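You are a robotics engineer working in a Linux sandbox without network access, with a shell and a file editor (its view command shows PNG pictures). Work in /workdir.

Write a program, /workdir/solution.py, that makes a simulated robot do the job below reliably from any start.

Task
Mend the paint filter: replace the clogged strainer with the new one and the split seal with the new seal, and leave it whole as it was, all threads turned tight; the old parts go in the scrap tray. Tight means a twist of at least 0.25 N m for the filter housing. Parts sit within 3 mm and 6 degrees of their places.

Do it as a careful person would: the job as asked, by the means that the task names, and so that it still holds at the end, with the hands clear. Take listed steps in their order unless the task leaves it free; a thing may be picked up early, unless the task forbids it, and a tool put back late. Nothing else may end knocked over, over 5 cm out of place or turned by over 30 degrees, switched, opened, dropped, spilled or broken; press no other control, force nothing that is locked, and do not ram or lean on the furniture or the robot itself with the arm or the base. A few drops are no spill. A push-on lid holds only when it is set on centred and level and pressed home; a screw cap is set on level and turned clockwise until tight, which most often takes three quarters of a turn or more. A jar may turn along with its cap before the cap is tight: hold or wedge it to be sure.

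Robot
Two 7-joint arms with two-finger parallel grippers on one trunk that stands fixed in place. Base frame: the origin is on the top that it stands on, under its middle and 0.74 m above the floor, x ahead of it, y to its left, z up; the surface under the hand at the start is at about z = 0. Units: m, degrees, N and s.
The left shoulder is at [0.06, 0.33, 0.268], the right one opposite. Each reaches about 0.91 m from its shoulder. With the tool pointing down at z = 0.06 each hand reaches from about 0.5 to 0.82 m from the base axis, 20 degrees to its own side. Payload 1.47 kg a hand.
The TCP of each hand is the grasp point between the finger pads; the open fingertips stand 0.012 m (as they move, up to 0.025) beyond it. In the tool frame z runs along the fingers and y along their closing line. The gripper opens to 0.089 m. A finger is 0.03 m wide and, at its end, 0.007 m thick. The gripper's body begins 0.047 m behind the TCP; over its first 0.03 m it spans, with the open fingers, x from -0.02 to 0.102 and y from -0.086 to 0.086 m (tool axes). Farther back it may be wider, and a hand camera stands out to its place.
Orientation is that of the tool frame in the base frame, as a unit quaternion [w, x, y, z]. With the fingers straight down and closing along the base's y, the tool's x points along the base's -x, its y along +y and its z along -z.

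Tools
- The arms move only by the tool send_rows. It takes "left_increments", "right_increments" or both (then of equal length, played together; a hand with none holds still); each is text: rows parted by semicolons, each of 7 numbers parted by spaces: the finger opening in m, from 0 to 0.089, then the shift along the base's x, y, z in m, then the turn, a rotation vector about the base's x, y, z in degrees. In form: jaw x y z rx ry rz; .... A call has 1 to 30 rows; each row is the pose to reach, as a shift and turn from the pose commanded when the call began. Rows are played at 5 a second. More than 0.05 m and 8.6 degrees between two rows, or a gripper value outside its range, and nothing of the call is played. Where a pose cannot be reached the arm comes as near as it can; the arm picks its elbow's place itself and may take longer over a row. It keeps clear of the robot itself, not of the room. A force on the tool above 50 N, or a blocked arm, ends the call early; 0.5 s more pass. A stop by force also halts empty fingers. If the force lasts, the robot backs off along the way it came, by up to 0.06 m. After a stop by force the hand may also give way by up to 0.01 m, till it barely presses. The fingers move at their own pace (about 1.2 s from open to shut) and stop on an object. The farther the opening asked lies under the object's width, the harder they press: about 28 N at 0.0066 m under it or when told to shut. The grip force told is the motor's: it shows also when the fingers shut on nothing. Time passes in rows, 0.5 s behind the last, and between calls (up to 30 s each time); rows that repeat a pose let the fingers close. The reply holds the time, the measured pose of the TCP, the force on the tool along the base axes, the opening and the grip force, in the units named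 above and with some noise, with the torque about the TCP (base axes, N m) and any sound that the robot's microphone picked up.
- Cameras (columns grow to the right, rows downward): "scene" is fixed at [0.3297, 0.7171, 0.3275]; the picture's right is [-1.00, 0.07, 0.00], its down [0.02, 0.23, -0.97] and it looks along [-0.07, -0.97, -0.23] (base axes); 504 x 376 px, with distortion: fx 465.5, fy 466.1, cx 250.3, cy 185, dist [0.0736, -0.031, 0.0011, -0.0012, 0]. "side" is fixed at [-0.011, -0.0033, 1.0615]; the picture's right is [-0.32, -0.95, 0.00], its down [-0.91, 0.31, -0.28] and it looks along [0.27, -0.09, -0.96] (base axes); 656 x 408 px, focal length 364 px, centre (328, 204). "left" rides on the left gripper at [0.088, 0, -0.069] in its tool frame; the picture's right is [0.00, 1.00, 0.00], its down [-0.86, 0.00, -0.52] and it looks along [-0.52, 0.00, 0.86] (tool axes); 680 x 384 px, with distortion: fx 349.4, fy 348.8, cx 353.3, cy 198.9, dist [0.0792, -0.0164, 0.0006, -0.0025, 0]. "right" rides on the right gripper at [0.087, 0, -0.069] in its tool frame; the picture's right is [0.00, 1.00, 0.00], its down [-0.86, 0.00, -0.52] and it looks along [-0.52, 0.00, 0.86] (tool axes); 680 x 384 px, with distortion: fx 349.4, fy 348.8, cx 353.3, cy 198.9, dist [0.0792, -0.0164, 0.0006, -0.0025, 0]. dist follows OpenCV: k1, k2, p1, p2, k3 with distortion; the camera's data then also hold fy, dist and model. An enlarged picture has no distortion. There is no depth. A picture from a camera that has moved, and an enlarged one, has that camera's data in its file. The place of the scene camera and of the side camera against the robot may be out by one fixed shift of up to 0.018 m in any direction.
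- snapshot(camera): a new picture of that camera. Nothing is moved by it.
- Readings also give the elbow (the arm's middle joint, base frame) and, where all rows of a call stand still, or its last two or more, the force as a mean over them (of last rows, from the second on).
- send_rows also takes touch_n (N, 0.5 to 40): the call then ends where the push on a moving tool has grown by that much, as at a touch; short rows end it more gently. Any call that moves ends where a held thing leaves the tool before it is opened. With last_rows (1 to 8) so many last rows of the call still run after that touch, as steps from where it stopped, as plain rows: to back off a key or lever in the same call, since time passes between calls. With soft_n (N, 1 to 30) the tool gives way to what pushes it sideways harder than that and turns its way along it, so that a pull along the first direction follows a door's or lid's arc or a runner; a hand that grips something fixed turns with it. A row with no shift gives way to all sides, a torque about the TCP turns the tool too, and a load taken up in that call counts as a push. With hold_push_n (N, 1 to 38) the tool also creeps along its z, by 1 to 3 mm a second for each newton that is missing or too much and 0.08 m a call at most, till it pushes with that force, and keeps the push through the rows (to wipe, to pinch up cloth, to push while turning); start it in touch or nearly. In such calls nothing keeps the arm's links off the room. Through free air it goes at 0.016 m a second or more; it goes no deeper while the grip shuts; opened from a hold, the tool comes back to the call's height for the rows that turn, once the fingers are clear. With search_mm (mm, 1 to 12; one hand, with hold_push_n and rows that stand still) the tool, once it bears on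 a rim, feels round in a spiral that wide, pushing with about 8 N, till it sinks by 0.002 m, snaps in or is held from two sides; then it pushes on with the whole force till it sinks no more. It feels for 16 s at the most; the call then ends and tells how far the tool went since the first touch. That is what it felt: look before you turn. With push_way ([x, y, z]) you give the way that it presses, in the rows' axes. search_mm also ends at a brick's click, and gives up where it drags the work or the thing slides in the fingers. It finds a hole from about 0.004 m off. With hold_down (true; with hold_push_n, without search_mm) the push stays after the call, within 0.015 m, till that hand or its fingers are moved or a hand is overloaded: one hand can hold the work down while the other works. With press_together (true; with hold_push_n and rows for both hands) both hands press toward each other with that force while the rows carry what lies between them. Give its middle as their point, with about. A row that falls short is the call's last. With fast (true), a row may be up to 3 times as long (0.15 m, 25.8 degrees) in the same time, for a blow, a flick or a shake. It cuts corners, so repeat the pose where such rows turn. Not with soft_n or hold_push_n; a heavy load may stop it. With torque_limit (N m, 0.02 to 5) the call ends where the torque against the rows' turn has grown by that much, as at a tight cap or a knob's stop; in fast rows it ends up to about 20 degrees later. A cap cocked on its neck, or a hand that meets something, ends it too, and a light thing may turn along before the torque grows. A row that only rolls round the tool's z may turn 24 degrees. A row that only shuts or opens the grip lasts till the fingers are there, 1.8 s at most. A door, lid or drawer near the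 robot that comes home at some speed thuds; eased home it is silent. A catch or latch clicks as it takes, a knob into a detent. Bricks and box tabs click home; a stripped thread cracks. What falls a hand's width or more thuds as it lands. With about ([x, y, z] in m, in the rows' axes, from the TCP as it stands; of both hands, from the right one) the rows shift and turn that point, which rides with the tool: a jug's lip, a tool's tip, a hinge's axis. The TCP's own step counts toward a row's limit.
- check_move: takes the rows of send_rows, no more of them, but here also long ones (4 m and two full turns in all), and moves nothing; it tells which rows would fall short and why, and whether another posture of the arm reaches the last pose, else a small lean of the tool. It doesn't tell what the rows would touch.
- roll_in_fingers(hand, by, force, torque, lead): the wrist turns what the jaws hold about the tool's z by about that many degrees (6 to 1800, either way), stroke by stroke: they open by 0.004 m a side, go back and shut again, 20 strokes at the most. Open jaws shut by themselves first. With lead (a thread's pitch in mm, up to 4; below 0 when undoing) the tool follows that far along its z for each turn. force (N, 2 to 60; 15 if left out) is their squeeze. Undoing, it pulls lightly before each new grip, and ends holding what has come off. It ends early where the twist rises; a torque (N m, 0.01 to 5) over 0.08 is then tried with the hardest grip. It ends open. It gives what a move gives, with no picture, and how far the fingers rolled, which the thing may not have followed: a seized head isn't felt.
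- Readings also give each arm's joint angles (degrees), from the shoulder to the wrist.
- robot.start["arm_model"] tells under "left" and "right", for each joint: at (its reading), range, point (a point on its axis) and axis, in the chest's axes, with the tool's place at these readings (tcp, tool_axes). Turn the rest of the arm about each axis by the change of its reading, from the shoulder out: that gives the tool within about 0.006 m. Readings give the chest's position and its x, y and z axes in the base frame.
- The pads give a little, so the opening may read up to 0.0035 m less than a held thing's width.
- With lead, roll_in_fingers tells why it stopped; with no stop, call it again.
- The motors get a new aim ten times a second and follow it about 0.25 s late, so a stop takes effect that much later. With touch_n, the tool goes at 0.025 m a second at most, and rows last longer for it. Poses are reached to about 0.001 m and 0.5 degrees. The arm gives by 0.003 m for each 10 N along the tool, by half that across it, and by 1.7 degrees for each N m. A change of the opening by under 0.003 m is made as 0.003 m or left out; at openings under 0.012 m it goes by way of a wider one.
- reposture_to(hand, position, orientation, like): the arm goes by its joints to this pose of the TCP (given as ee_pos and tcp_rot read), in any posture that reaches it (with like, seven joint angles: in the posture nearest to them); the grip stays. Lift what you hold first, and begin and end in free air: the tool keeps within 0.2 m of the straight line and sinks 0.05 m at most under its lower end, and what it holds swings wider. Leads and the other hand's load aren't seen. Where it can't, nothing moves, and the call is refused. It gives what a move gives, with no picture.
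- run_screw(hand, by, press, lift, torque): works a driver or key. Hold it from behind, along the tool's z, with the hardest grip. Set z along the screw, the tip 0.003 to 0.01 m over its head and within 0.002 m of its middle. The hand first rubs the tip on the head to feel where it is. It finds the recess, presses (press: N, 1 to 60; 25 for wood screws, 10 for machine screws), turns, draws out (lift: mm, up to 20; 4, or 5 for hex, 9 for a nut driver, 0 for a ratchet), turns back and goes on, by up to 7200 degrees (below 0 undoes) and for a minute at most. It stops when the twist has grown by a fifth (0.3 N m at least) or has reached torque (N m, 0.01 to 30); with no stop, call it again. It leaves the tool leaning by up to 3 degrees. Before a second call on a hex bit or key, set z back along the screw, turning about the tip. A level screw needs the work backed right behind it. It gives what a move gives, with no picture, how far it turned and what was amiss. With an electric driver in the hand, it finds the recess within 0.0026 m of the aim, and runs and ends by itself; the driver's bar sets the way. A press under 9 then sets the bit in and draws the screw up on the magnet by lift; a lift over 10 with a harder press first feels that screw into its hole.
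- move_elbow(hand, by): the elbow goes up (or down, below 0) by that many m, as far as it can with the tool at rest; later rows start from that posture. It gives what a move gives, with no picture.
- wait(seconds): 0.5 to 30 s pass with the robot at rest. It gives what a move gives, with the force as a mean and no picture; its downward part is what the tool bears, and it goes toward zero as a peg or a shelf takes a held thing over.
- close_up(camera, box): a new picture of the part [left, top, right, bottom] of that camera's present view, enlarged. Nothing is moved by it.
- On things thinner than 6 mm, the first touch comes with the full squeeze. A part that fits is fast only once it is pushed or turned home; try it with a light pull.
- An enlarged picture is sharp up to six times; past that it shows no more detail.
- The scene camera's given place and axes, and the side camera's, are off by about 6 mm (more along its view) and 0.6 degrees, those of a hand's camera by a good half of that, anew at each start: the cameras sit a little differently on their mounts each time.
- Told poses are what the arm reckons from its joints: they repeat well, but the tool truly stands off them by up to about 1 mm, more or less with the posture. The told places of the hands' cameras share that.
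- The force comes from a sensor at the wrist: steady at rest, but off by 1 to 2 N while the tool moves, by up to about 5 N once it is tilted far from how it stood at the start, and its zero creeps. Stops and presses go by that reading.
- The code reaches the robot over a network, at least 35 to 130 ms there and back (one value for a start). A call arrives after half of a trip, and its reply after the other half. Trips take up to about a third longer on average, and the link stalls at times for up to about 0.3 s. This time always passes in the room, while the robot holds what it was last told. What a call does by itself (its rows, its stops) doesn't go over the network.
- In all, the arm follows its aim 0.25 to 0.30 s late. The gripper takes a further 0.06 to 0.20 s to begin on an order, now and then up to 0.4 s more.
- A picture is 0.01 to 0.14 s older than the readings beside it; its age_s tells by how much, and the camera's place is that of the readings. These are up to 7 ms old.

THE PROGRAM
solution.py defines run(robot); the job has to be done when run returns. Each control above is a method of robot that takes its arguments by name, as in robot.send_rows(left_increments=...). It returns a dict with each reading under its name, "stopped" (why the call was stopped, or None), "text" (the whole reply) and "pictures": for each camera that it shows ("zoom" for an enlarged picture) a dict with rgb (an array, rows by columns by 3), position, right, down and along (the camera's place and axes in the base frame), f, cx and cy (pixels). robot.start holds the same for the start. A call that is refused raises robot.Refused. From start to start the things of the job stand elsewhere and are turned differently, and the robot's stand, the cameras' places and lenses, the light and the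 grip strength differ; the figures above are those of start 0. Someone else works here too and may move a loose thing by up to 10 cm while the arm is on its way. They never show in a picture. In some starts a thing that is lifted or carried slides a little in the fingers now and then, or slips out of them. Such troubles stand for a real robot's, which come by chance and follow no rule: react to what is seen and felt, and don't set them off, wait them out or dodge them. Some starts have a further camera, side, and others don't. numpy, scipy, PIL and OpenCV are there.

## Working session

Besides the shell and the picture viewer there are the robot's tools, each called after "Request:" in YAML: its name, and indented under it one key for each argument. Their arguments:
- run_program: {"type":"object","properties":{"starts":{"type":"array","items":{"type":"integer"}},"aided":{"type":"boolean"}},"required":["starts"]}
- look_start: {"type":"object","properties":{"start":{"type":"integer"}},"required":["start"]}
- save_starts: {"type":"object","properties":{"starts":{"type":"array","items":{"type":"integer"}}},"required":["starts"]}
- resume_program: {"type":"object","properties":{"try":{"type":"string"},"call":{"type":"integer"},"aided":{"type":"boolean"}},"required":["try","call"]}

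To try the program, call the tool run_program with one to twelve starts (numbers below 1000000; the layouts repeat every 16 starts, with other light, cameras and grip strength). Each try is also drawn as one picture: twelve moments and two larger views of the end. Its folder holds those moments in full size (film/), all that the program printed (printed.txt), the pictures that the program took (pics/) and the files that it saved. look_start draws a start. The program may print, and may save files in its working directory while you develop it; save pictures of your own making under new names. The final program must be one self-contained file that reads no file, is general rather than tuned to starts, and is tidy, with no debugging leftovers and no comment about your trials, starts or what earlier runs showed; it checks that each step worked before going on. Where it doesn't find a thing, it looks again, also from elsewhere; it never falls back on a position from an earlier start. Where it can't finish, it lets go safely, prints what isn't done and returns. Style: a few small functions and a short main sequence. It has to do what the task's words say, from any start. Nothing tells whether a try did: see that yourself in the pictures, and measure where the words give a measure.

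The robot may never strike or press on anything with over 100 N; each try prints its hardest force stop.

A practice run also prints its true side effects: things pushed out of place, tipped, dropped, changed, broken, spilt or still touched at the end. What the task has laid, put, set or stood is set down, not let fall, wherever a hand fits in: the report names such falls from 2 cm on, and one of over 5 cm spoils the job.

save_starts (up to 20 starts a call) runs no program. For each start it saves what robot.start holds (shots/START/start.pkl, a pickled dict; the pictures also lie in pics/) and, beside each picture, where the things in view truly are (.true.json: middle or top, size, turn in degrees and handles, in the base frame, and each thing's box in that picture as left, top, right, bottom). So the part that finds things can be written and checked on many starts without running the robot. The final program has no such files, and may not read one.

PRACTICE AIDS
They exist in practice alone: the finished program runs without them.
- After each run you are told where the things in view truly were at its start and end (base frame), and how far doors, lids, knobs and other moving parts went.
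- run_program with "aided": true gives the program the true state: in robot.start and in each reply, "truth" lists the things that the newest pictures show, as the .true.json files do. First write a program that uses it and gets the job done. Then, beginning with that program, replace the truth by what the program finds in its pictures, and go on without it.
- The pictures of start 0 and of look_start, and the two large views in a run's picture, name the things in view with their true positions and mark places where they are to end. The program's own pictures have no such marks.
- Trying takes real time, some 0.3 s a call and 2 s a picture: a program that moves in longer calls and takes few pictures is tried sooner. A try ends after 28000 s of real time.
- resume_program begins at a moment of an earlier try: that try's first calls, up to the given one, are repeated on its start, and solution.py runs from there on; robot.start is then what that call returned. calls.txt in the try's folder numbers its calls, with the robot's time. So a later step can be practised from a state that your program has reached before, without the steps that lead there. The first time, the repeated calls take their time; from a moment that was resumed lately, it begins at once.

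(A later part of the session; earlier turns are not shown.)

View /workdir/tmp/ov_side0.png

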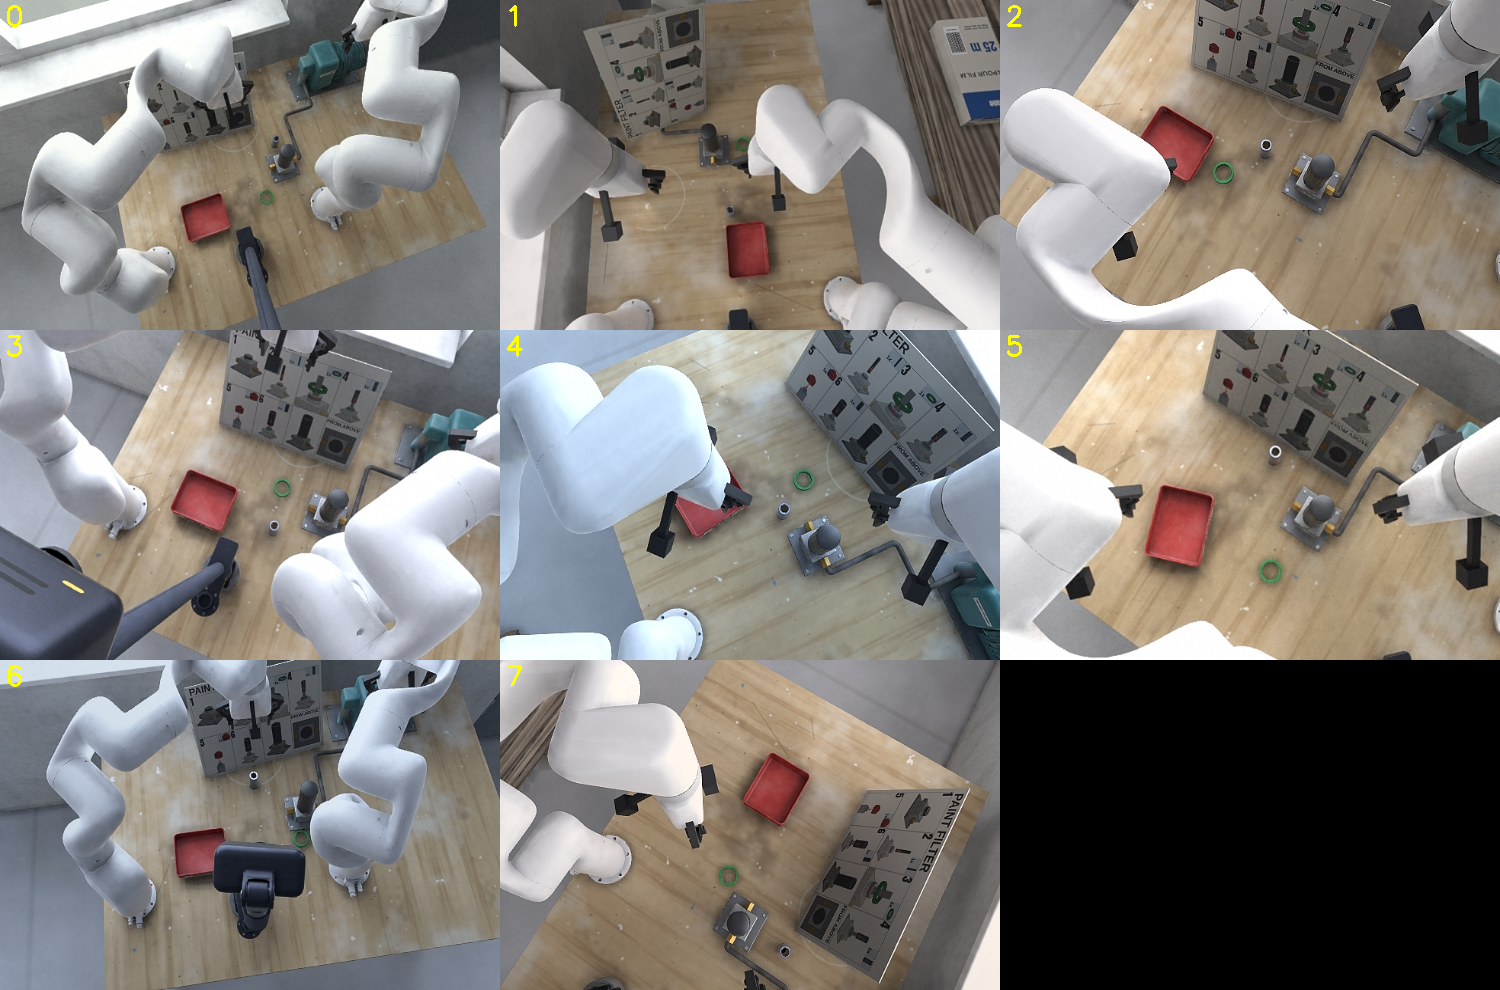

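View /workdir/tmp/ov_side1.png

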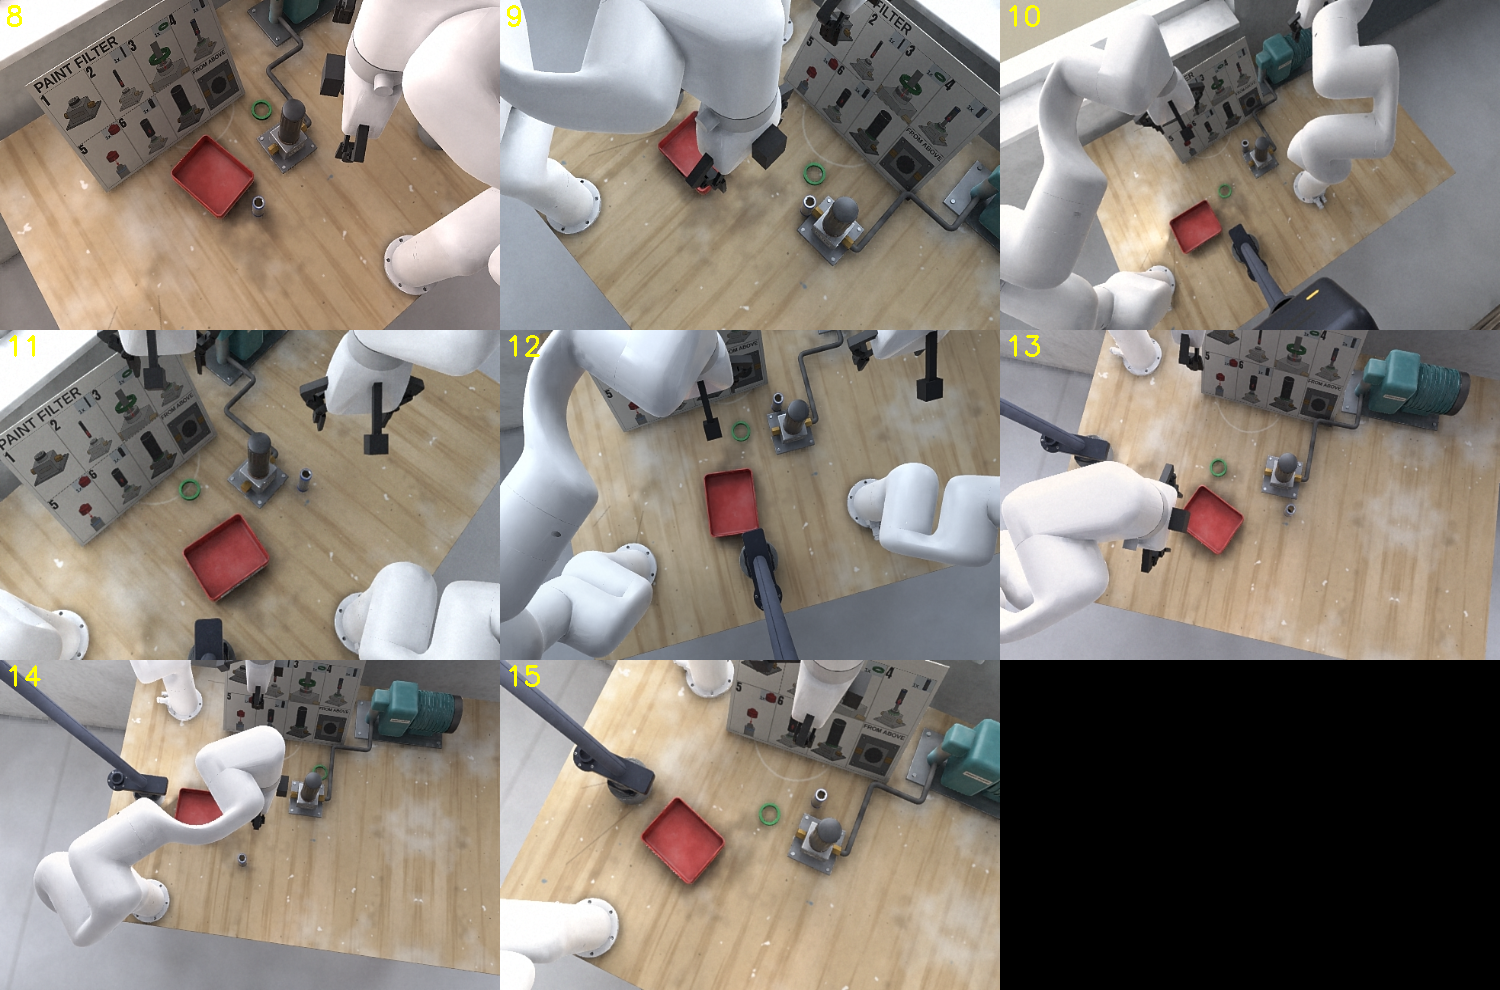

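View /workdir/tmp/ov_scene0.png

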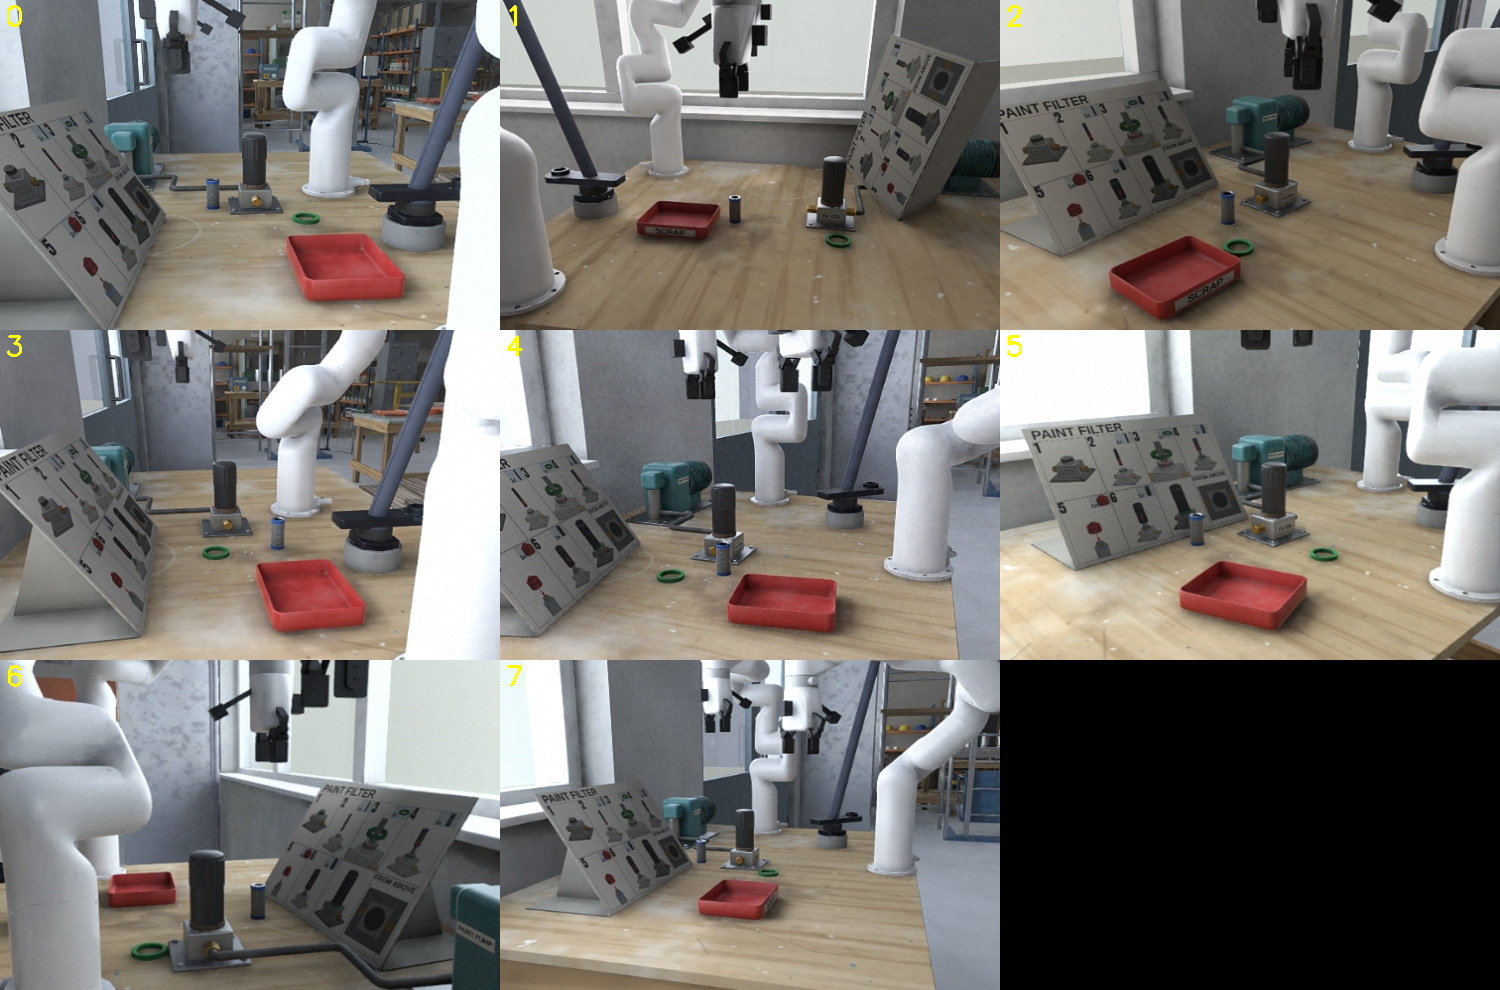

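View /workdir/tmp/ov_scene1.png

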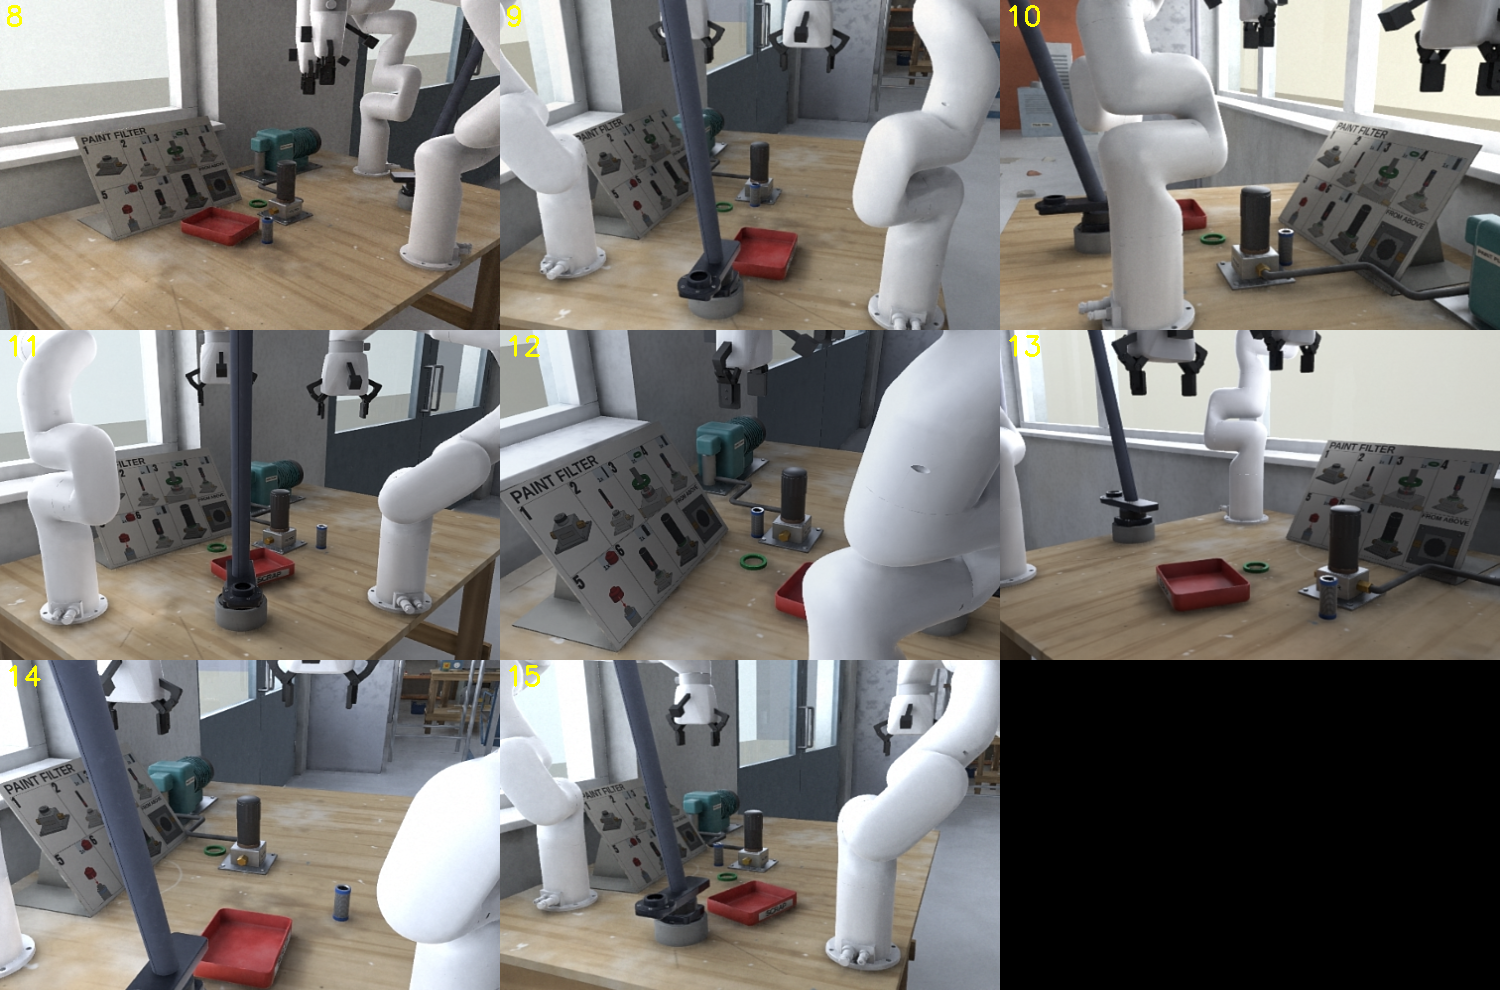

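```bash
cd /workdir; cat > solution.py <<'E'
import numpy as np, cv2
def run(robot):
    def z(cam, box, name):
        r = robot.close_up(camera=cam, box=box)
        p = r['pictures']['zoom']
        print(name, {k:(v if k!='rgb' else v.shape) for k,v in p.items()})
        cv2.imwrite(name+'.png', p['rgb'][...,::-1])
    z('scene',[20,90,140,190],'a')
    z('scene',[120,90,240,190],'b')
    z('scene',[40,170,160,270],'c')
    z('scene',[140,160,260,260],'d')
    z('scene',[225,140,345,270],'e')
    z('scene',[165,195,235,255],'f')
    print(robot.start.keys())
    print([m for m in dir(robot)])
E
```

```text
(no output)
```

Request:
run_program:
  starts: [5]
  aided: true

```text
start 5: the program ran to its end; ended at 1 s after 6 calls; force stops 0; side effects: none; picture: runs/002_start5/film.png
truly, at the start (base frame, m): new seal middle [0.282, 0.211, 0.005], turned -27.0 degrees; new strainer middle [0.528, 0.148, 0.035], turned -92.0 degrees; filter housing middle [0.375, 0.092, 0.117], turned -135.0 degrees; split seal middle [0.375, 0.092, 0.056], turned -135.0 degrees; scrap tray top [0.424, 0.398, 0.004], turned -25.0 degrees; scrap tray middle [0.424, 0.398, 0.018], turned -25.0 degrees
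truly, at the end (base frame, m): new seal middle [0.282, 0.211, 0.005], turned -27.0 degrees; new strainer middle [0.528, 0.148, 0.035], turned -92.0 degrees; filter housing middle [0.375, 0.092, 0.117], turned -135.0 degrees; split seal middle [0.375, 0.092, 0.056], turned -135.0 degrees; scrap tray top [0.424, 0.398, 0.004], turned -25.0 degrees; scrap tray middle [0.424, 0.398, 0.018], turned -25.0 degrees
a {'position': array([0.3841, 1.0773, 0.3978]), 'right': array([-0.9993, -0.0378,  0.    ]), 'down': array([-0.0105,  0.2789, -0.9603]), 'along': array([ 0.0363, -0.9596, -0.2791]), 'f': 1906.3, 'cx': 889.4, 'cy': 357.6, 'age_s': 0.029, 'rgb': (376, 504, 3)}
b {'position': array([0.3841, 1.0773, 0.3978]), 'right': array([-0.9993, -0.0378,  0.    ]), 'down': array([-0.0105,  0.2789, -0.9603]), 'along': array([ 0.0363, -0.9596, -0.2791]), 'f': 1898.7, 'cx': 515.8, 'cy': 357.4, 'age_s': 0.025, 'rgb': (376, 504, 3)}
c {'position': array([0.3841, 1.0773, 0.3978]), 'right': array([-0.9993, -0.0378,  0.    ]), 'down': array([-0.0105,  0.2789, -0.9603]), 'along': array([ 0.0363, -0.9596, -0.2791]), 'f': 1904.8, 'cx': 815.0, 'cy': 56.4, 'age_s': 0.054, 'rgb': (376, 504, 3)}
d {'position': array([0.3841, 1.0773, 0.3978]), 'right': array([-0.9993, -0.0378,  0.    ]), 'down': array([-0.0105,  0.2789, -0.9603]), 'along': array([ 0.0363, -0.9596, -0.2791]), 'f': 1897.1, 'cx': 440.7, 'cy': 94.2, 'age_s': 0.04, 'rgb': (376, 504, 3)}
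e {'position': array([0.3841, 1.0773, 0.3978]), 'right': array([-0.9993, -0.0378,  0.    ]), 'down': array([-0.0105,  0.2789, -0.9603]), 'along': array([ 0.0363, -0.9596, -0.2791]), 'f': 1461.3, 'cx': 151.3, 'cy': 130.4, 'age_s': 0.046, 'rgb': (376, 504, 3)}
f {'position': array([0.3841, 1.0773, 0.3978]), 'right': array([-0.9993, -0.0378,  0.    ]), 'down': array([-0.0105,  0.2789, -0.9603]), 'along': array([ 0.0363, -0.9596, -0.2791]), 'f': 3162.8, 'cx': 567.1, 'cy': -62.5, 'age_s': 0.052, 'rgb': (376, 504, 3)}
dict_keys(['stopped', 'text', 'clock', 'left_ee_pos', 'left_tcp_rot', 'left_contact_force', 'left_torque', 'left_finger_gap', 'left_grip_force', 'left_joint angles', 'left_elbow', 'right_ee_pos', 'right_tcp_rot', 'right_contact_force', 'right_torque', 'right_finger_gap', 'right_grip_force', 'right_joint angles', 'right_elbow', 'chest position', 'chest axes', 'truth', 'pictures', 'arm_model'])
['Refused', '__class__', '__delattr__', '__dict__', '__dir__', '__doc__', '__eq__', '__firstlineno__', '__format__', '__ge__', '__getattr__', '__getattribute__', '__getstate__', '__gt__', '__hash__', '__init__', '__init_subclass__', '__le__', '__lt__', '__module__', '__ne__', '__new__', '__reduce__', '__reduce_ex__', '__repr__', '__setattr__', '__sizeof__', '__static_attributes__', '__str__', '__subclasshook__', '__weakref__', '_answer', '_n', 'start']
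```

```bash
cd /workdir; ls -R runs/002_start5 | head -40; cd runs/002_start5; python3 -c "
import cv2,numpy as np
im=[cv2.imread(n+'.png') for n in 'abecdf']
cv2.imwrite('/workdir/tmp/v.png',np.vstack([np.hstack(im[:3]),np.hstack(im[3:])]))"
```

```text
runs/002_start5:
a.png
b.png
c.png
calls.txt
d.png
e.png
f.png
film
film.png
pics
printed.txt
solution.py

runs/002_start5/film:
00_0s.png
01_0s.png
02_0s.png
03_0s.png
04_0s.png
05_0s.png
06_1s.png
07_1s.png
08_1s.png
09_1s.png
10_1s.png
11_1s.png

runs/002_start5/pics:
000_left.json
000_left.png
000_right.json
000_right.png
000_scene.json
000_scene.png
000_side.json
000_side.png
001_zoom.json
001_zoom.png
002_zoom.json
```

View /workdir/tmp/v.png

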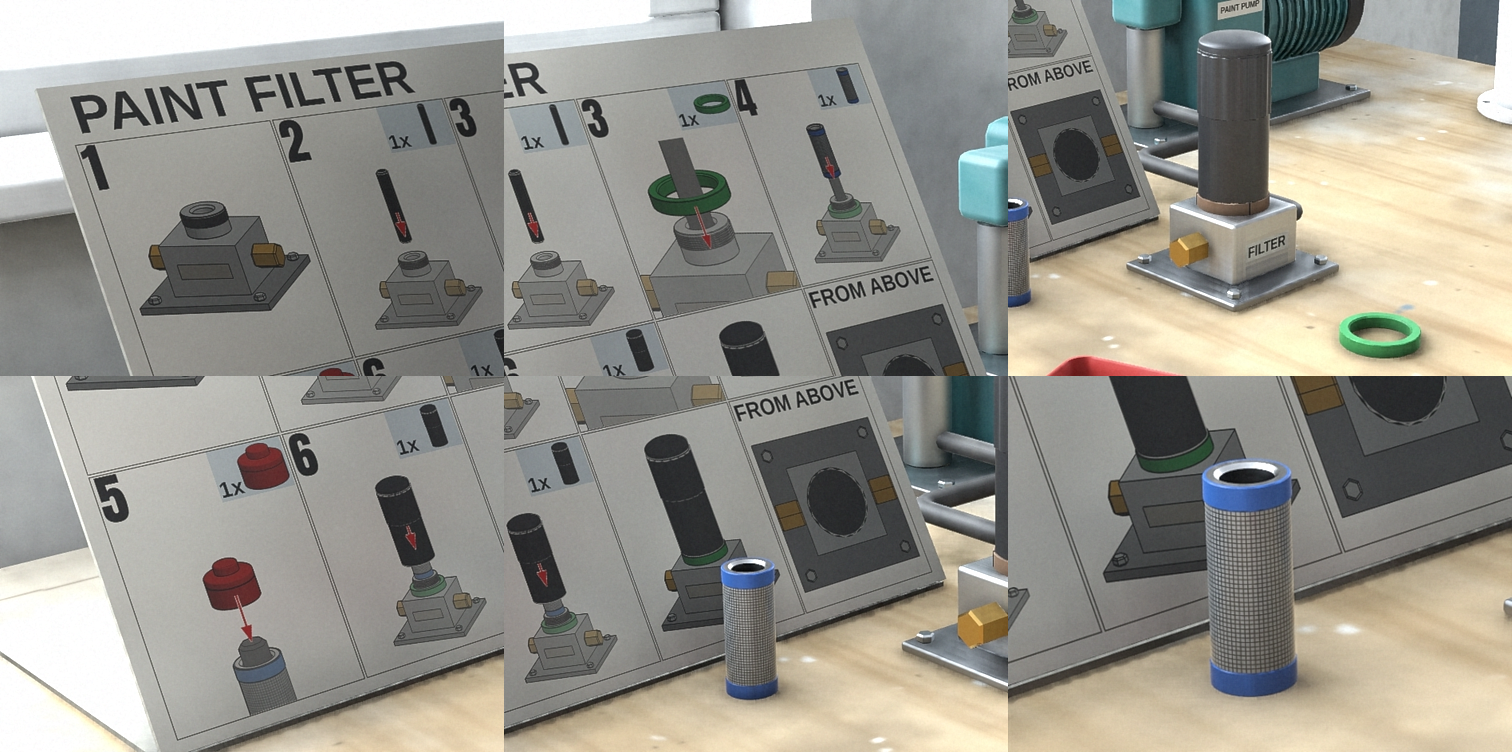

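```bash
cd /workdir; mkdir -p dev; cat > dev/xlib.py <<'E'
import numpy as np, cv2, json, pickle
from scipy.spatial.transform import Rotation as Rot

def down(yaw):
    return Rot.from_euler('z', yaw, degrees=True) * Rot.from_quat([0, 1, 0, 0])

class Arm:
    def __init__(s, robot, hand):
        s.robot, s.hand = robot, hand
        s.r = robot.start
        s.jaw = 0.089 if s.r[hand+'_grip_force'] < 1 and s.r[hand+'_finger_gap']>0.085 else (0.0 if s.r[hand+'_grip_force']>1 else s.r[hand+'_finger_gap'])
        s.f = open('log.txt','a')
    @property
    def pos(s): return np.array(s.r[s.hand+'_ee_pos'])
    @property
    def rot(s):
        w,x,y,z = s.r[s.hand+'_tcp_rot']; return Rot.from_quat([x,y,z,w])
    @property
    def yaw(s):
        x = s.rot.apply([-1,0,0]); return np.degrees(np.arctan2(x[1],x[0]))
    def note(s, tag, r, show=True):
        s.r = r; h=s.hand
        s.f.write('== '+tag+'\n'+r['text']+'\n'); s.f.flush()
        extra=[l for l in r['text'].split('\n') if not l.startswith(('left_','right_','chest','clock'))]
        if show: print(f"#{s.robot._n} {tag} t={r['clock']} p={r[h+'_ee_pos']} yaw={s.yaw:.1f} F={r[h+'_contact_force']} T={r[h+'_torque']} gap={r[h+'_finger_gap']} g={r[h+'_grip_force']} stop={r['stopped']}", ' | '.join(extra), list(r.get('pictures',{})))
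        return r
    def rows(s, rows, tag='rows', show=True, **k):
        txt = '; '.join(' '.join(f'{v:.5f}' for v in row) for row in rows)
        return s.note(tag, s.robot.send_rows(**{s.hand+'_increments': txt}, **k), show)
    def go(s, p=None, yaw=None, jaw=None, step=0.04, tag='go', rot=None, **k):
        if jaw is not None: s.jaw = jaw
        p = s.pos if p is None else np.array(p, float)
        d = p - s.pos
        if rot is not None:
            rv = (rot * s.rot.inv()).as_rotvec(degrees=True)
        elif yaw is None: rv = np.zeros(3)
        else: rv = (down(yaw) * s.rot.inv()).as_rotvec(degrees=True)
        n = int(max(1, np.ceil(np.linalg.norm(d)/step), np.ceil(np.linalg.norm(rv)/8)))
        assert n <= 30, n
        return s.rows([[s.jaw, *(d*(i+1)/n), *(rv*(i+1)/n)] for i in range(n)], tag, **k)
    def by(s, d, **k): return s.go(s.pos+np.array(d), **k)
    def grip(s, jaw, tag='grip'):
        s.jaw = jaw
        return s.rows([[jaw,0,0,0,0,0,0]]*3, tag)
    def roll(s, **k):
        r = s.note('roll %s'%k, s.robot.roll_in_fingers(hand=s.hand, **k))
        s.jaw = 0.0 if r[s.hand+'_grip_force']>1 else r[s.hand+'_finger_gap']
        return r
    def snap(s, name, cam=None, box=None):
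        cam = cam or s.hand
        r = s.robot.snapshot(camera=cam) if box is None else s.robot.close_up(camera=cam, box=[int(b) for b in box])
        p = r['pictures'][cam if box is None else 'zoom']
        cv2.imwrite(name+'.png', p['rgb'][...,::-1])
        pickle.dump(r, open(name+'.pkl','wb'))
        if 'truth' in r: s.truth = r['truth']
        return r
    def zoom_at(s, name, cam, P, half):
        p = s.cams[cam]; d = np.array(P)-p['position']; z = d@p['along']
        u = p['cx']+p['f']*(d@p['right'])/z; v = p['cy']+p['f']*(d@p['down'])/z; h = half*p['f']/z
        return s.snap(name, cam, [max(0,u-h*1.33), max(0,v-h), u+h*1.33, v+h])
def things(r):
    t = r['truth']; t = t['things'] if isinstance(t, dict) else t
    return {th['name']: th for th in t if 'centre' in th}
def show_truth(r):
    print('   truth:', '; '.join(f"{n} {t['centre']} {t['size']} y{t['yaw']} t{t['tilt']} {t['foot_top_z']}" for n,t in things(r).items() if n not in ('leaflet','scrap tray')))
E
cat > dev/x.sh <<'E'
#!/bin/bash
cat /workdir/dev/xlib.py - > /workdir/solution.py
E
chmod +x dev/x.sh
cat > dev/grid.py <<'E'
import sys, cv2, numpy as np
# usage: grid.py cols width files...
cols=int(sys.argv[1]); w=int(sys.argv[2]); ims=[]
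for f in sys.argv[3:]:
    im=cv2.imread(f); im=cv2.resize(im,(w,int(im.shape[0]*w/im.shape[1])),interpolation=cv2.INTER_AREA if w<im.shape[1] else cv2.INTER_CUBIC)
    cv2.putText(im,f.split('/')[-1][:-4],(4,16),0,0.5,(0,255,255),1); ims.append(im)
rows=[]
for i in range(0,len(ims),cols):
    r=ims[i:i+cols]; h=max(x.shape[0] for x in r)
    r=[np.pad(x,((0,h-x.shape[0]),(0,0),(0,0))) for x in r]
    r=np.hstack(r); rows.append(np.pad(r,((0,0),(0,cols*w-r.shape[1]),(0,0))))
cv2.imwrite('/workdir/tmp/v.png',np.vstack(rows))
E
dev/x.sh <<'E'
def run(robot):
    a = Arm(robot,'left'); a.cams = robot.start['pictures']
    T = things(robot.start); c = np.array(T['filter housing']['centre'])
    b = Arm(robot,'right'); b.go([0.25,-0.4,0.4],0)
    a.go([c[0],c[1],0.30], -20)
    a.snap('h1')
    a.go([c[0],c[1],0.20], -20)
    a.snap('h2')
    a.go([c[0],c[1],0.150], -20)
    a.snap('h3')
    a.grip(0.0)
    a.snap('h4')
    r=a.roll(by=-360, lead=-2, force=30)
    show_truth(a.snap('h5'))
    a.zoom_at('s5','scene',[c[0],c[1],0.12],0.12)
    r=a.roll(by=-720, lead=-2, force=30)
    show_truth(a.snap('h6'))
    a.zoom_at('s6','scene',[c[0],c[1],0.12],0.12)
E
```

```text
(no output)
```

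Request:
run_program:
  starts: [5]
  aided: true

```text
start 5: the program ran to its end; ended at 121 s after 15 calls; force stops 0; side effects: none; picture: runs/003_start5/film.png
truly, at the start (base frame, m): new seal middle [0.282, 0.211, 0.005], turned -27.0 degrees; new strainer middle [0.528, 0.148, 0.035], turned -92.0 degrees; filter housing middle [0.375, 0.092, 0.117], turned -135.0 degrees; split seal middle [0.375, 0.092, 0.056], turned -135.0 degrees; scrap tray top [0.424, 0.398, 0.004], turned -25.0 degrees; scrap tray middle [0.424, 0.398, 0.018], turned -25.0 degrees
truly, at the end (base frame, m): new seal middle [0.282, 0.211, 0.005], turned -27.0 degrees; new strainer middle [0.528, 0.148, 0.035], turned -92.0 degrees; filter housing middle [0.375, 0.092, 0.121], turned -132.0 degrees; split seal middle [0.375, 0.092, 0.056], turned -135.0 degrees; scrap tray top [0.424, 0.398, 0.004], turned -25.0 degrees; leaflet middle [0.645, 0.071, 0.133], turned -134.0 degrees; scrap tray middle [0.424, 0.398, 0.018], turned -25.0 degrees
#2 go t=3.0 p=[0.2498, -0.3996, 0.3999] yaw=0.0 F=[-0.2, 0.1, 0.5] T=[-0.01, -0.03, -0.01] gap=0.0888 g=0.1 stop=None right joints allow a turn about the tool's z of: [360.0, -90.0] []
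#3 go t=5.7 p=[0.3746, 0.0913, 0.3004] yaw=-20.1 F=[0.2, 0.0, -0.1] T=[-0.01, 0.03, 0.0] gap=0.0888 g=0.1 stop=None left joints allow a turn about the tool's z of: [360.0, -40.0] []
#5 go t=7.1 p=[0.3757, 0.0932, 0.1989] yaw=-20.0 F=[-0.2, 0.0, -0.4] T=[0.0, -0.03, 0.0] gap=0.0888 g=0.1 stop=None left joints allow a turn about the tool's z of: [360.0, -20.0] []
#7 go t=8.4 p=[0.3746, 0.0919, 0.1507] yaw=-20.1 F=[0.1, 0.0, -0.4] T=[0.01, 0.02, 0.0] gap=0.0888 g=0.1 stop=None left joints allow a turn about the tool's z of: [360.0, -20.0] []
#9 grip t=10.6 p=[0.3748, 0.0923, 0.1511] yaw=-20.0 F=[-0.2, 2.6, 0.3] T=[-0.02, 0.03, -0.03] gap=0.0496 g=28.1 stop=None left joints allow a turn about the tool's z of: [360.0, -20.0] []
#11 roll {'by': -360, 'lead': -2, 'force': 30} t=54.2 p=[0.374, 0.0926, 0.1529] yaw=-20.5 F=[-0.1, -0.1, 0.0] T=[0.02, -0.02, -0.01] gap=0.074 g=0.1 stop=None fingers rolled: -360.0 | strokes: 4 []
   truth: new seal [0.282, 0.211, 0.005] [0.052, 0.052, 0.009] y-27.0 t0 [0.0, 0.009]; new strainer [0.528, 0.148, 0.035] [0.026, 0.026, 0.07] y-92.0 t0 [0.0, 0.07]; filter housing [0.375, 0.092, 0.118] [0.05, 0.05, 0.114] y-133.0 t0 [0.061, 0.175]; split seal [0.375, 0.092, 0.056] [0.052, 0.052, 0.009] y-135.0 t0 [0.051, 0.06]
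#14 roll {'by': -720, 'lead': -2, 'force': 30} t=120.2 p=[0.374, 0.0927, 0.1563] yaw=-19.9 F=[-0.1, -0.1, -0.3] T=[0.02, -0.01, 0.0] gap=0.074 g=0.1 stop=None fingers rolled: -720.0 | strokes: 5 []
   truth: new seal [0.282, 0.211, 0.005] [0.052, 0.052, 0.009] y-27.0 t0 [0.0, 0.009]; new strainer [0.528, 0.148, 0.035] [0.026, 0.026, 0.07] y-92.0 t0 [0.0, 0.07]; filter housing [0.375, 0.092, 0.121] [0.05, 0.05, 0.114] y-132.0 t0 [0.064, 0.178]; split seal [0.375, 0.092, 0.056] [0.052, 0.052, 0.009] y-135.0 t0 [0.051, 0.06]
```

```bash
cd /workdir/runs/003_start5; tail -28 log.txt; cat calls.txt | cut -c1-150; python3 ../../dev/grid.py 3 560 h1.png h2.png h3.png h4.png s5.png s6.png
```

```text
chest position: [-0.0001, -0.0001, 0.268]
chest axes: [[1.0, 0.0, 0.0], [0.0, 1.0, 0.0], [0.0, 0.0, 1.0]]
fingers rolled: -360.0
strokes: 4
== roll {'by': -720, 'lead': -2, 'force': 30}
clock: 120.2
left_ee_pos: [0.374, 0.0927, 0.1563]
left_tcp_rot: [0.0, 0.173, 0.985, -0.001]
left_contact_force: [-0.1, -0.1, -0.3]
left_mean force: [0.0, -0.13, -0.29]
left_torque: [0.02, -0.01, 0.0]
left_finger_gap: 0.074
left_grip_force: 0.1
left_joint angles: [-33.4, -23.9, 67.5, 138.0, 27.4, 54.9, 175.7]
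left_elbow: [0.0031, 0.2341, 0.5441]
right_ee_pos: [0.2497, -0.3998, 0.3998]
right_tcp_rot: [0.0, 0.0, 1.0, 0.0]
right_contact_force: [0.0, -0.1, 0.4]
right_mean force: [0.04, -0.02, 0.46]
right_torque: [0.01, 0.0, 0.0]
right_finger_gap: 0.0888
right_grip_force: 0.1
right_joint angles: [41.2, -61.6, -23.6, 125.4, -22.4, 112.4, -159.5]
right_elbow: [-0.1028, -0.5, 0.4499]
chest position: [-0.0001, -0.0001, 0.268]
chest axes: [[1.0, 0.0, 0.0], [0.0, 1.0, 0.0], [0.0, 0.0, 1.0]]
fingers rolled: -720.0
strokes: 5
1 3.0 s send_rows
2 5.7 s send_rows
3 5.8 s snapshot
4 7.1 s send_rows
5 7.3 s snapshot
6 8.4 s send_rows
7 8.5 s snapshot
8 10.6 s send_rows
9 10.8 s snapshot
10 54.2 s roll_in_fingers
11 54.3 s snapshot
12 54.5 s close_up
13 120.2 s roll_in_fingers
14 120.3 s snapshot
15 120.5 s close_up
```

View /workdir/tmp/v.png

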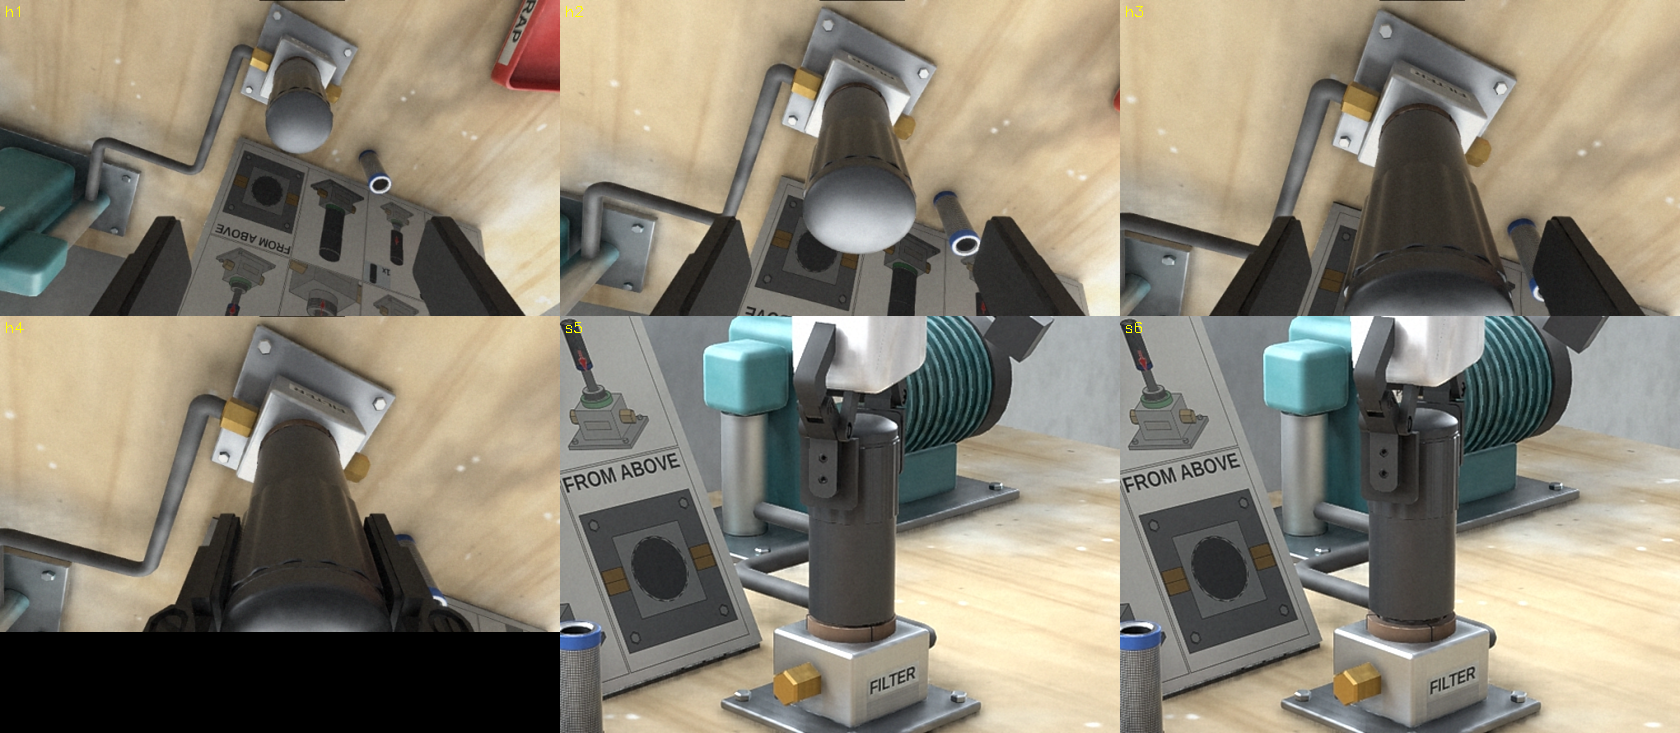

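```bash
cd /workdir; cat >> dev/xlib.py <<'E'
CAMS = pickle.load(open('/workdir/shots/5/start.pkl','rb'))['pictures']
E
dev/x.sh <<'E'
def run(robot):
    a = Arm(robot,'left'); a.cams = CAMS
    c = np.array([0.375,0.092,0.117])
    r=a.roll(by=-1080, lead=-1.5, force=30)
    show_truth(a.snap('h5'))
    a.zoom_at('s5','scene',[c[0],c[1],0.12],0.12)
    if r['left_grip_force']<1:
        r=a.roll(by=-1080, lead=-1.5, force=30)
        show_truth(a.snap('h6'))
        a.zoom_at('s6','scene',[c[0],c[1],0.12],0.12)
    if r['left_grip_force']>1:
        a.by([0,0,0.02], step=0.004, touch_n=8)
        a.by([0,0,0.11], step=0.01, touch_n=8)
        show_truth(a.snap('h7'))
        a.zoom_at('s7','scene',[c[0],c[1],0.11],0.07)
E
```

```text
(no output)
```

Request:
resume_program:
  try: "003_start5"
  call: 15
  aided: true

```text
start 5: the program ran to its end; ended at 244 s after 10 calls; force stops 0; side effects: pf bowl is still touched; picture: runs/004_start5/film.png
truly, at the start (base frame, m): new seal middle [0.282, 0.211, 0.005], turned -27.0 degrees; new strainer middle [0.528, 0.148, 0.035], turned -92.0 degrees; filter housing middle [0.375, 0.092, 0.117], turned -135.0 degrees; split seal middle [0.375, 0.092, 0.056], turned -135.0 degrees; scrap tray top [0.424, 0.398, 0.004], turned -25.0 degrees; scrap tray middle [0.424, 0.398, 0.018], turned -25.0 degrees
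truly, at the end (base frame, m): new seal middle [0.282, 0.211, 0.005], turned -27.0 degrees; new strainer middle [0.528, 0.148, 0.035], turned -92.0 degrees; filter retainer middle [0.375, 0.092, 0.152], turned -135.0 degrees; filter housing middle [0.374, 0.093, 0.257], turned 49.0 degrees; clogged strainer middle [0.375, 0.092, 0.106], turned -135.0 degrees; split seal middle [0.375, 0.092, 0.056], turned -135.0 degrees; scrap tray top [0.424, 0.398, 0.004], turned -25.0 degrees; leaflet middle [0.645, 0.071, 0.133], turned -134.0 degrees; scrap tray middle [0.424, 0.398, 0.018], turned -25.0 degrees
#2 roll {'by': -1080, 'lead': -1.5, 'force': 30} t=187.3 p=[0.3742, 0.0935, 0.1596] yaw=-19.6 F=[0.1, -0.2, -0.2] T=[0.02, 0.01, -0.01] gap=0.074 g=0.1 stop=None fingers rolled: -720.0 | strokes: 5 []
   truth: new seal [0.282, 0.211, 0.005] [0.052, 0.052, 0.009] y-27.0 t0 [0.0, 0.009]; new strainer [0.528, 0.148, 0.035] [0.026, 0.026, 0.07] y-92.0 t0 [0.0, 0.07]; filter housing [0.375, 0.092, 0.121] [0.05, 0.05, 0.114] y-131.0 t0 [0.064, 0.178]; split seal [0.375, 0.092, 0.056] [0.052, 0.052, 0.009] y-135.0 t0 [0.051, 0.06]
#5 roll {'by': -1080, 'lead': -1.5, 'force': 30} t=236.6 p=[0.3747, 0.0934, 0.166] yaw=-19.4 F=[-0.1, -0.1, -2.9] T=[0.02, -0.01, -0.01] gap=0.0492 g=27.6 stop=it has come off its thread and is still held fingers rolled: -540.0 | strokes: 4 | stopped: it has come off its thread and is still held []
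   truth: new seal [0.282, 0.211, 0.005] [0.052, 0.052, 0.009] y-27.0 t0 [0.0, 0.009]; new strainer [0.528, 0.148, 0.035] [0.026, 0.026, 0.07] y-92.0 t0 [0.0, 0.07]; filter housing [0.374, 0.093, 0.126] [0.05, 0.05, 0.114] y49.0 t1 [0.069, 0.184]; split seal [0.375, 0.092, 0.056] [0.052, 0.052, 0.009] y-135.0 t0 [0.051, 0.06]
#8 go t=238.5 p=[0.3744, 0.0935, 0.1866] yaw=-19.4 F=[0.2, -0.4, -2.9] T=[0.06, 0.03, -0.01] gap=0.0492 g=27.4 stop=None left joints allow a turn about the tool's z of: [360.0, -20.0] []
#9 go t=243.6 p=[0.3747, 0.0935, 0.2967] yaw=-19.4 F=[0.1, -0.3, -3.0] T=[0.04, 0.03, -0.02] gap=0.0492 g=27.3 stop=None left joints allow a turn about the tool's z of: [360.0, -30.0] []
   truth: new seal [0.282, 0.211, 0.005] [0.052, 0.052, 0.009] y-27.0 t0 [0.0, 0.009]; new strainer [0.528, 0.148, 0.035] [0.026, 0.026, 0.07] y-92.0 t0 [0.0, 0.07]; filter retainer [0.375, 0.092, 0.152] [0.028, 0.028, 0.022] y-135.0 t0 [0.141, 0.163]; filter housing [0.374, 0.093, 0.257] [0.05, 0.05, 0.114] y49.0 t1 [0.2, 0.314]; clogged strainer [0.375, 0.092, 0.106] [0.026, 0.026, 0.07] y-135.0 t0 [0.071, 0.141]; split seal [0.375, 0.092, 0.056] [0.052, 0.052, 0.009] y-135.0 t0 [0.051, 0.06]
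```

```bash
cd /workdir/runs/004_start5; grep -A40 "== roll" log.txt | grep -v -E "^(right_|chest)" | head -40; cat calls.txt | tail -10; python3 ../../dev/grid.py 2 760 h7.png s7.png s5.png s6.png
```

```text
== roll {'by': -1080, 'lead': -1.5, 'force': 30}
clock: 187.3
left_ee_pos: [0.3742, 0.0935, 0.1596]
left_tcp_rot: [0.002, 0.17, 0.985, -0.004]
left_contact_force: [0.1, -0.2, -0.2]
left_mean force: [0.08, -0.24, -0.54]
left_torque: [0.02, 0.01, -0.01]
left_finger_gap: 0.074
left_grip_force: 0.1
left_joint angles: [-36.3, -28.3, 69.2, 137.7, 32.2, 57.2, 172.2]
left_elbow: [-0.0091, 0.218, 0.535]
fingers rolled: -720.0
strokes: 5
== roll {'by': -1080, 'lead': -1.5, 'force': 30}
clock: 236.6
left_ee_pos: [0.3747, 0.0934, 0.166]
left_tcp_rot: [0.004, 0.169, 0.986, -0.005]
left_contact_force: [-0.1, -0.1, -2.9]
left_torque: [0.02, -0.01, -0.01]
left_finger_gap: 0.0492
left_grip_force: 27.6
left_joint angles: [-35.7, -28.9, 68.0, 137.2, 32.3, 58.3, 172.0]
left_elbow: [-0.0119, 0.2179, 0.534]
fingers rolled: -540.0
strokes: 4
stopped: it has come off its thread and is still held
== go
clock: 238.5
left_ee_pos: [0.3744, 0.0935, 0.1866]
left_tcp_rot: [0.004, 0.169, 0.986, -0.005]
left_contact_force: [0.2, -0.4, -2.9]
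left_torque: [0.06, 0.03, -0.01]
left_finger_gap: 0.0492
left_grip_force: 27.4
left_joint angles: [-38.8, -36.1, 67.6, 134.8, 37.4, 65.5, 167.5]
left_elbow: [-0.0322, 0.1939, 0.5161]
16 187.3 s roll_in_fingers
17 187.4 s snapshot
18 187.6 s close_up
19 236.6 s roll_in_fingers
20 236.7 s snapshot
21 236.8 s close_up
22 238.5 s send_rows
23 243.6 s send_rows
24 243.7 s snapshot
25 243.9 s close_up
```

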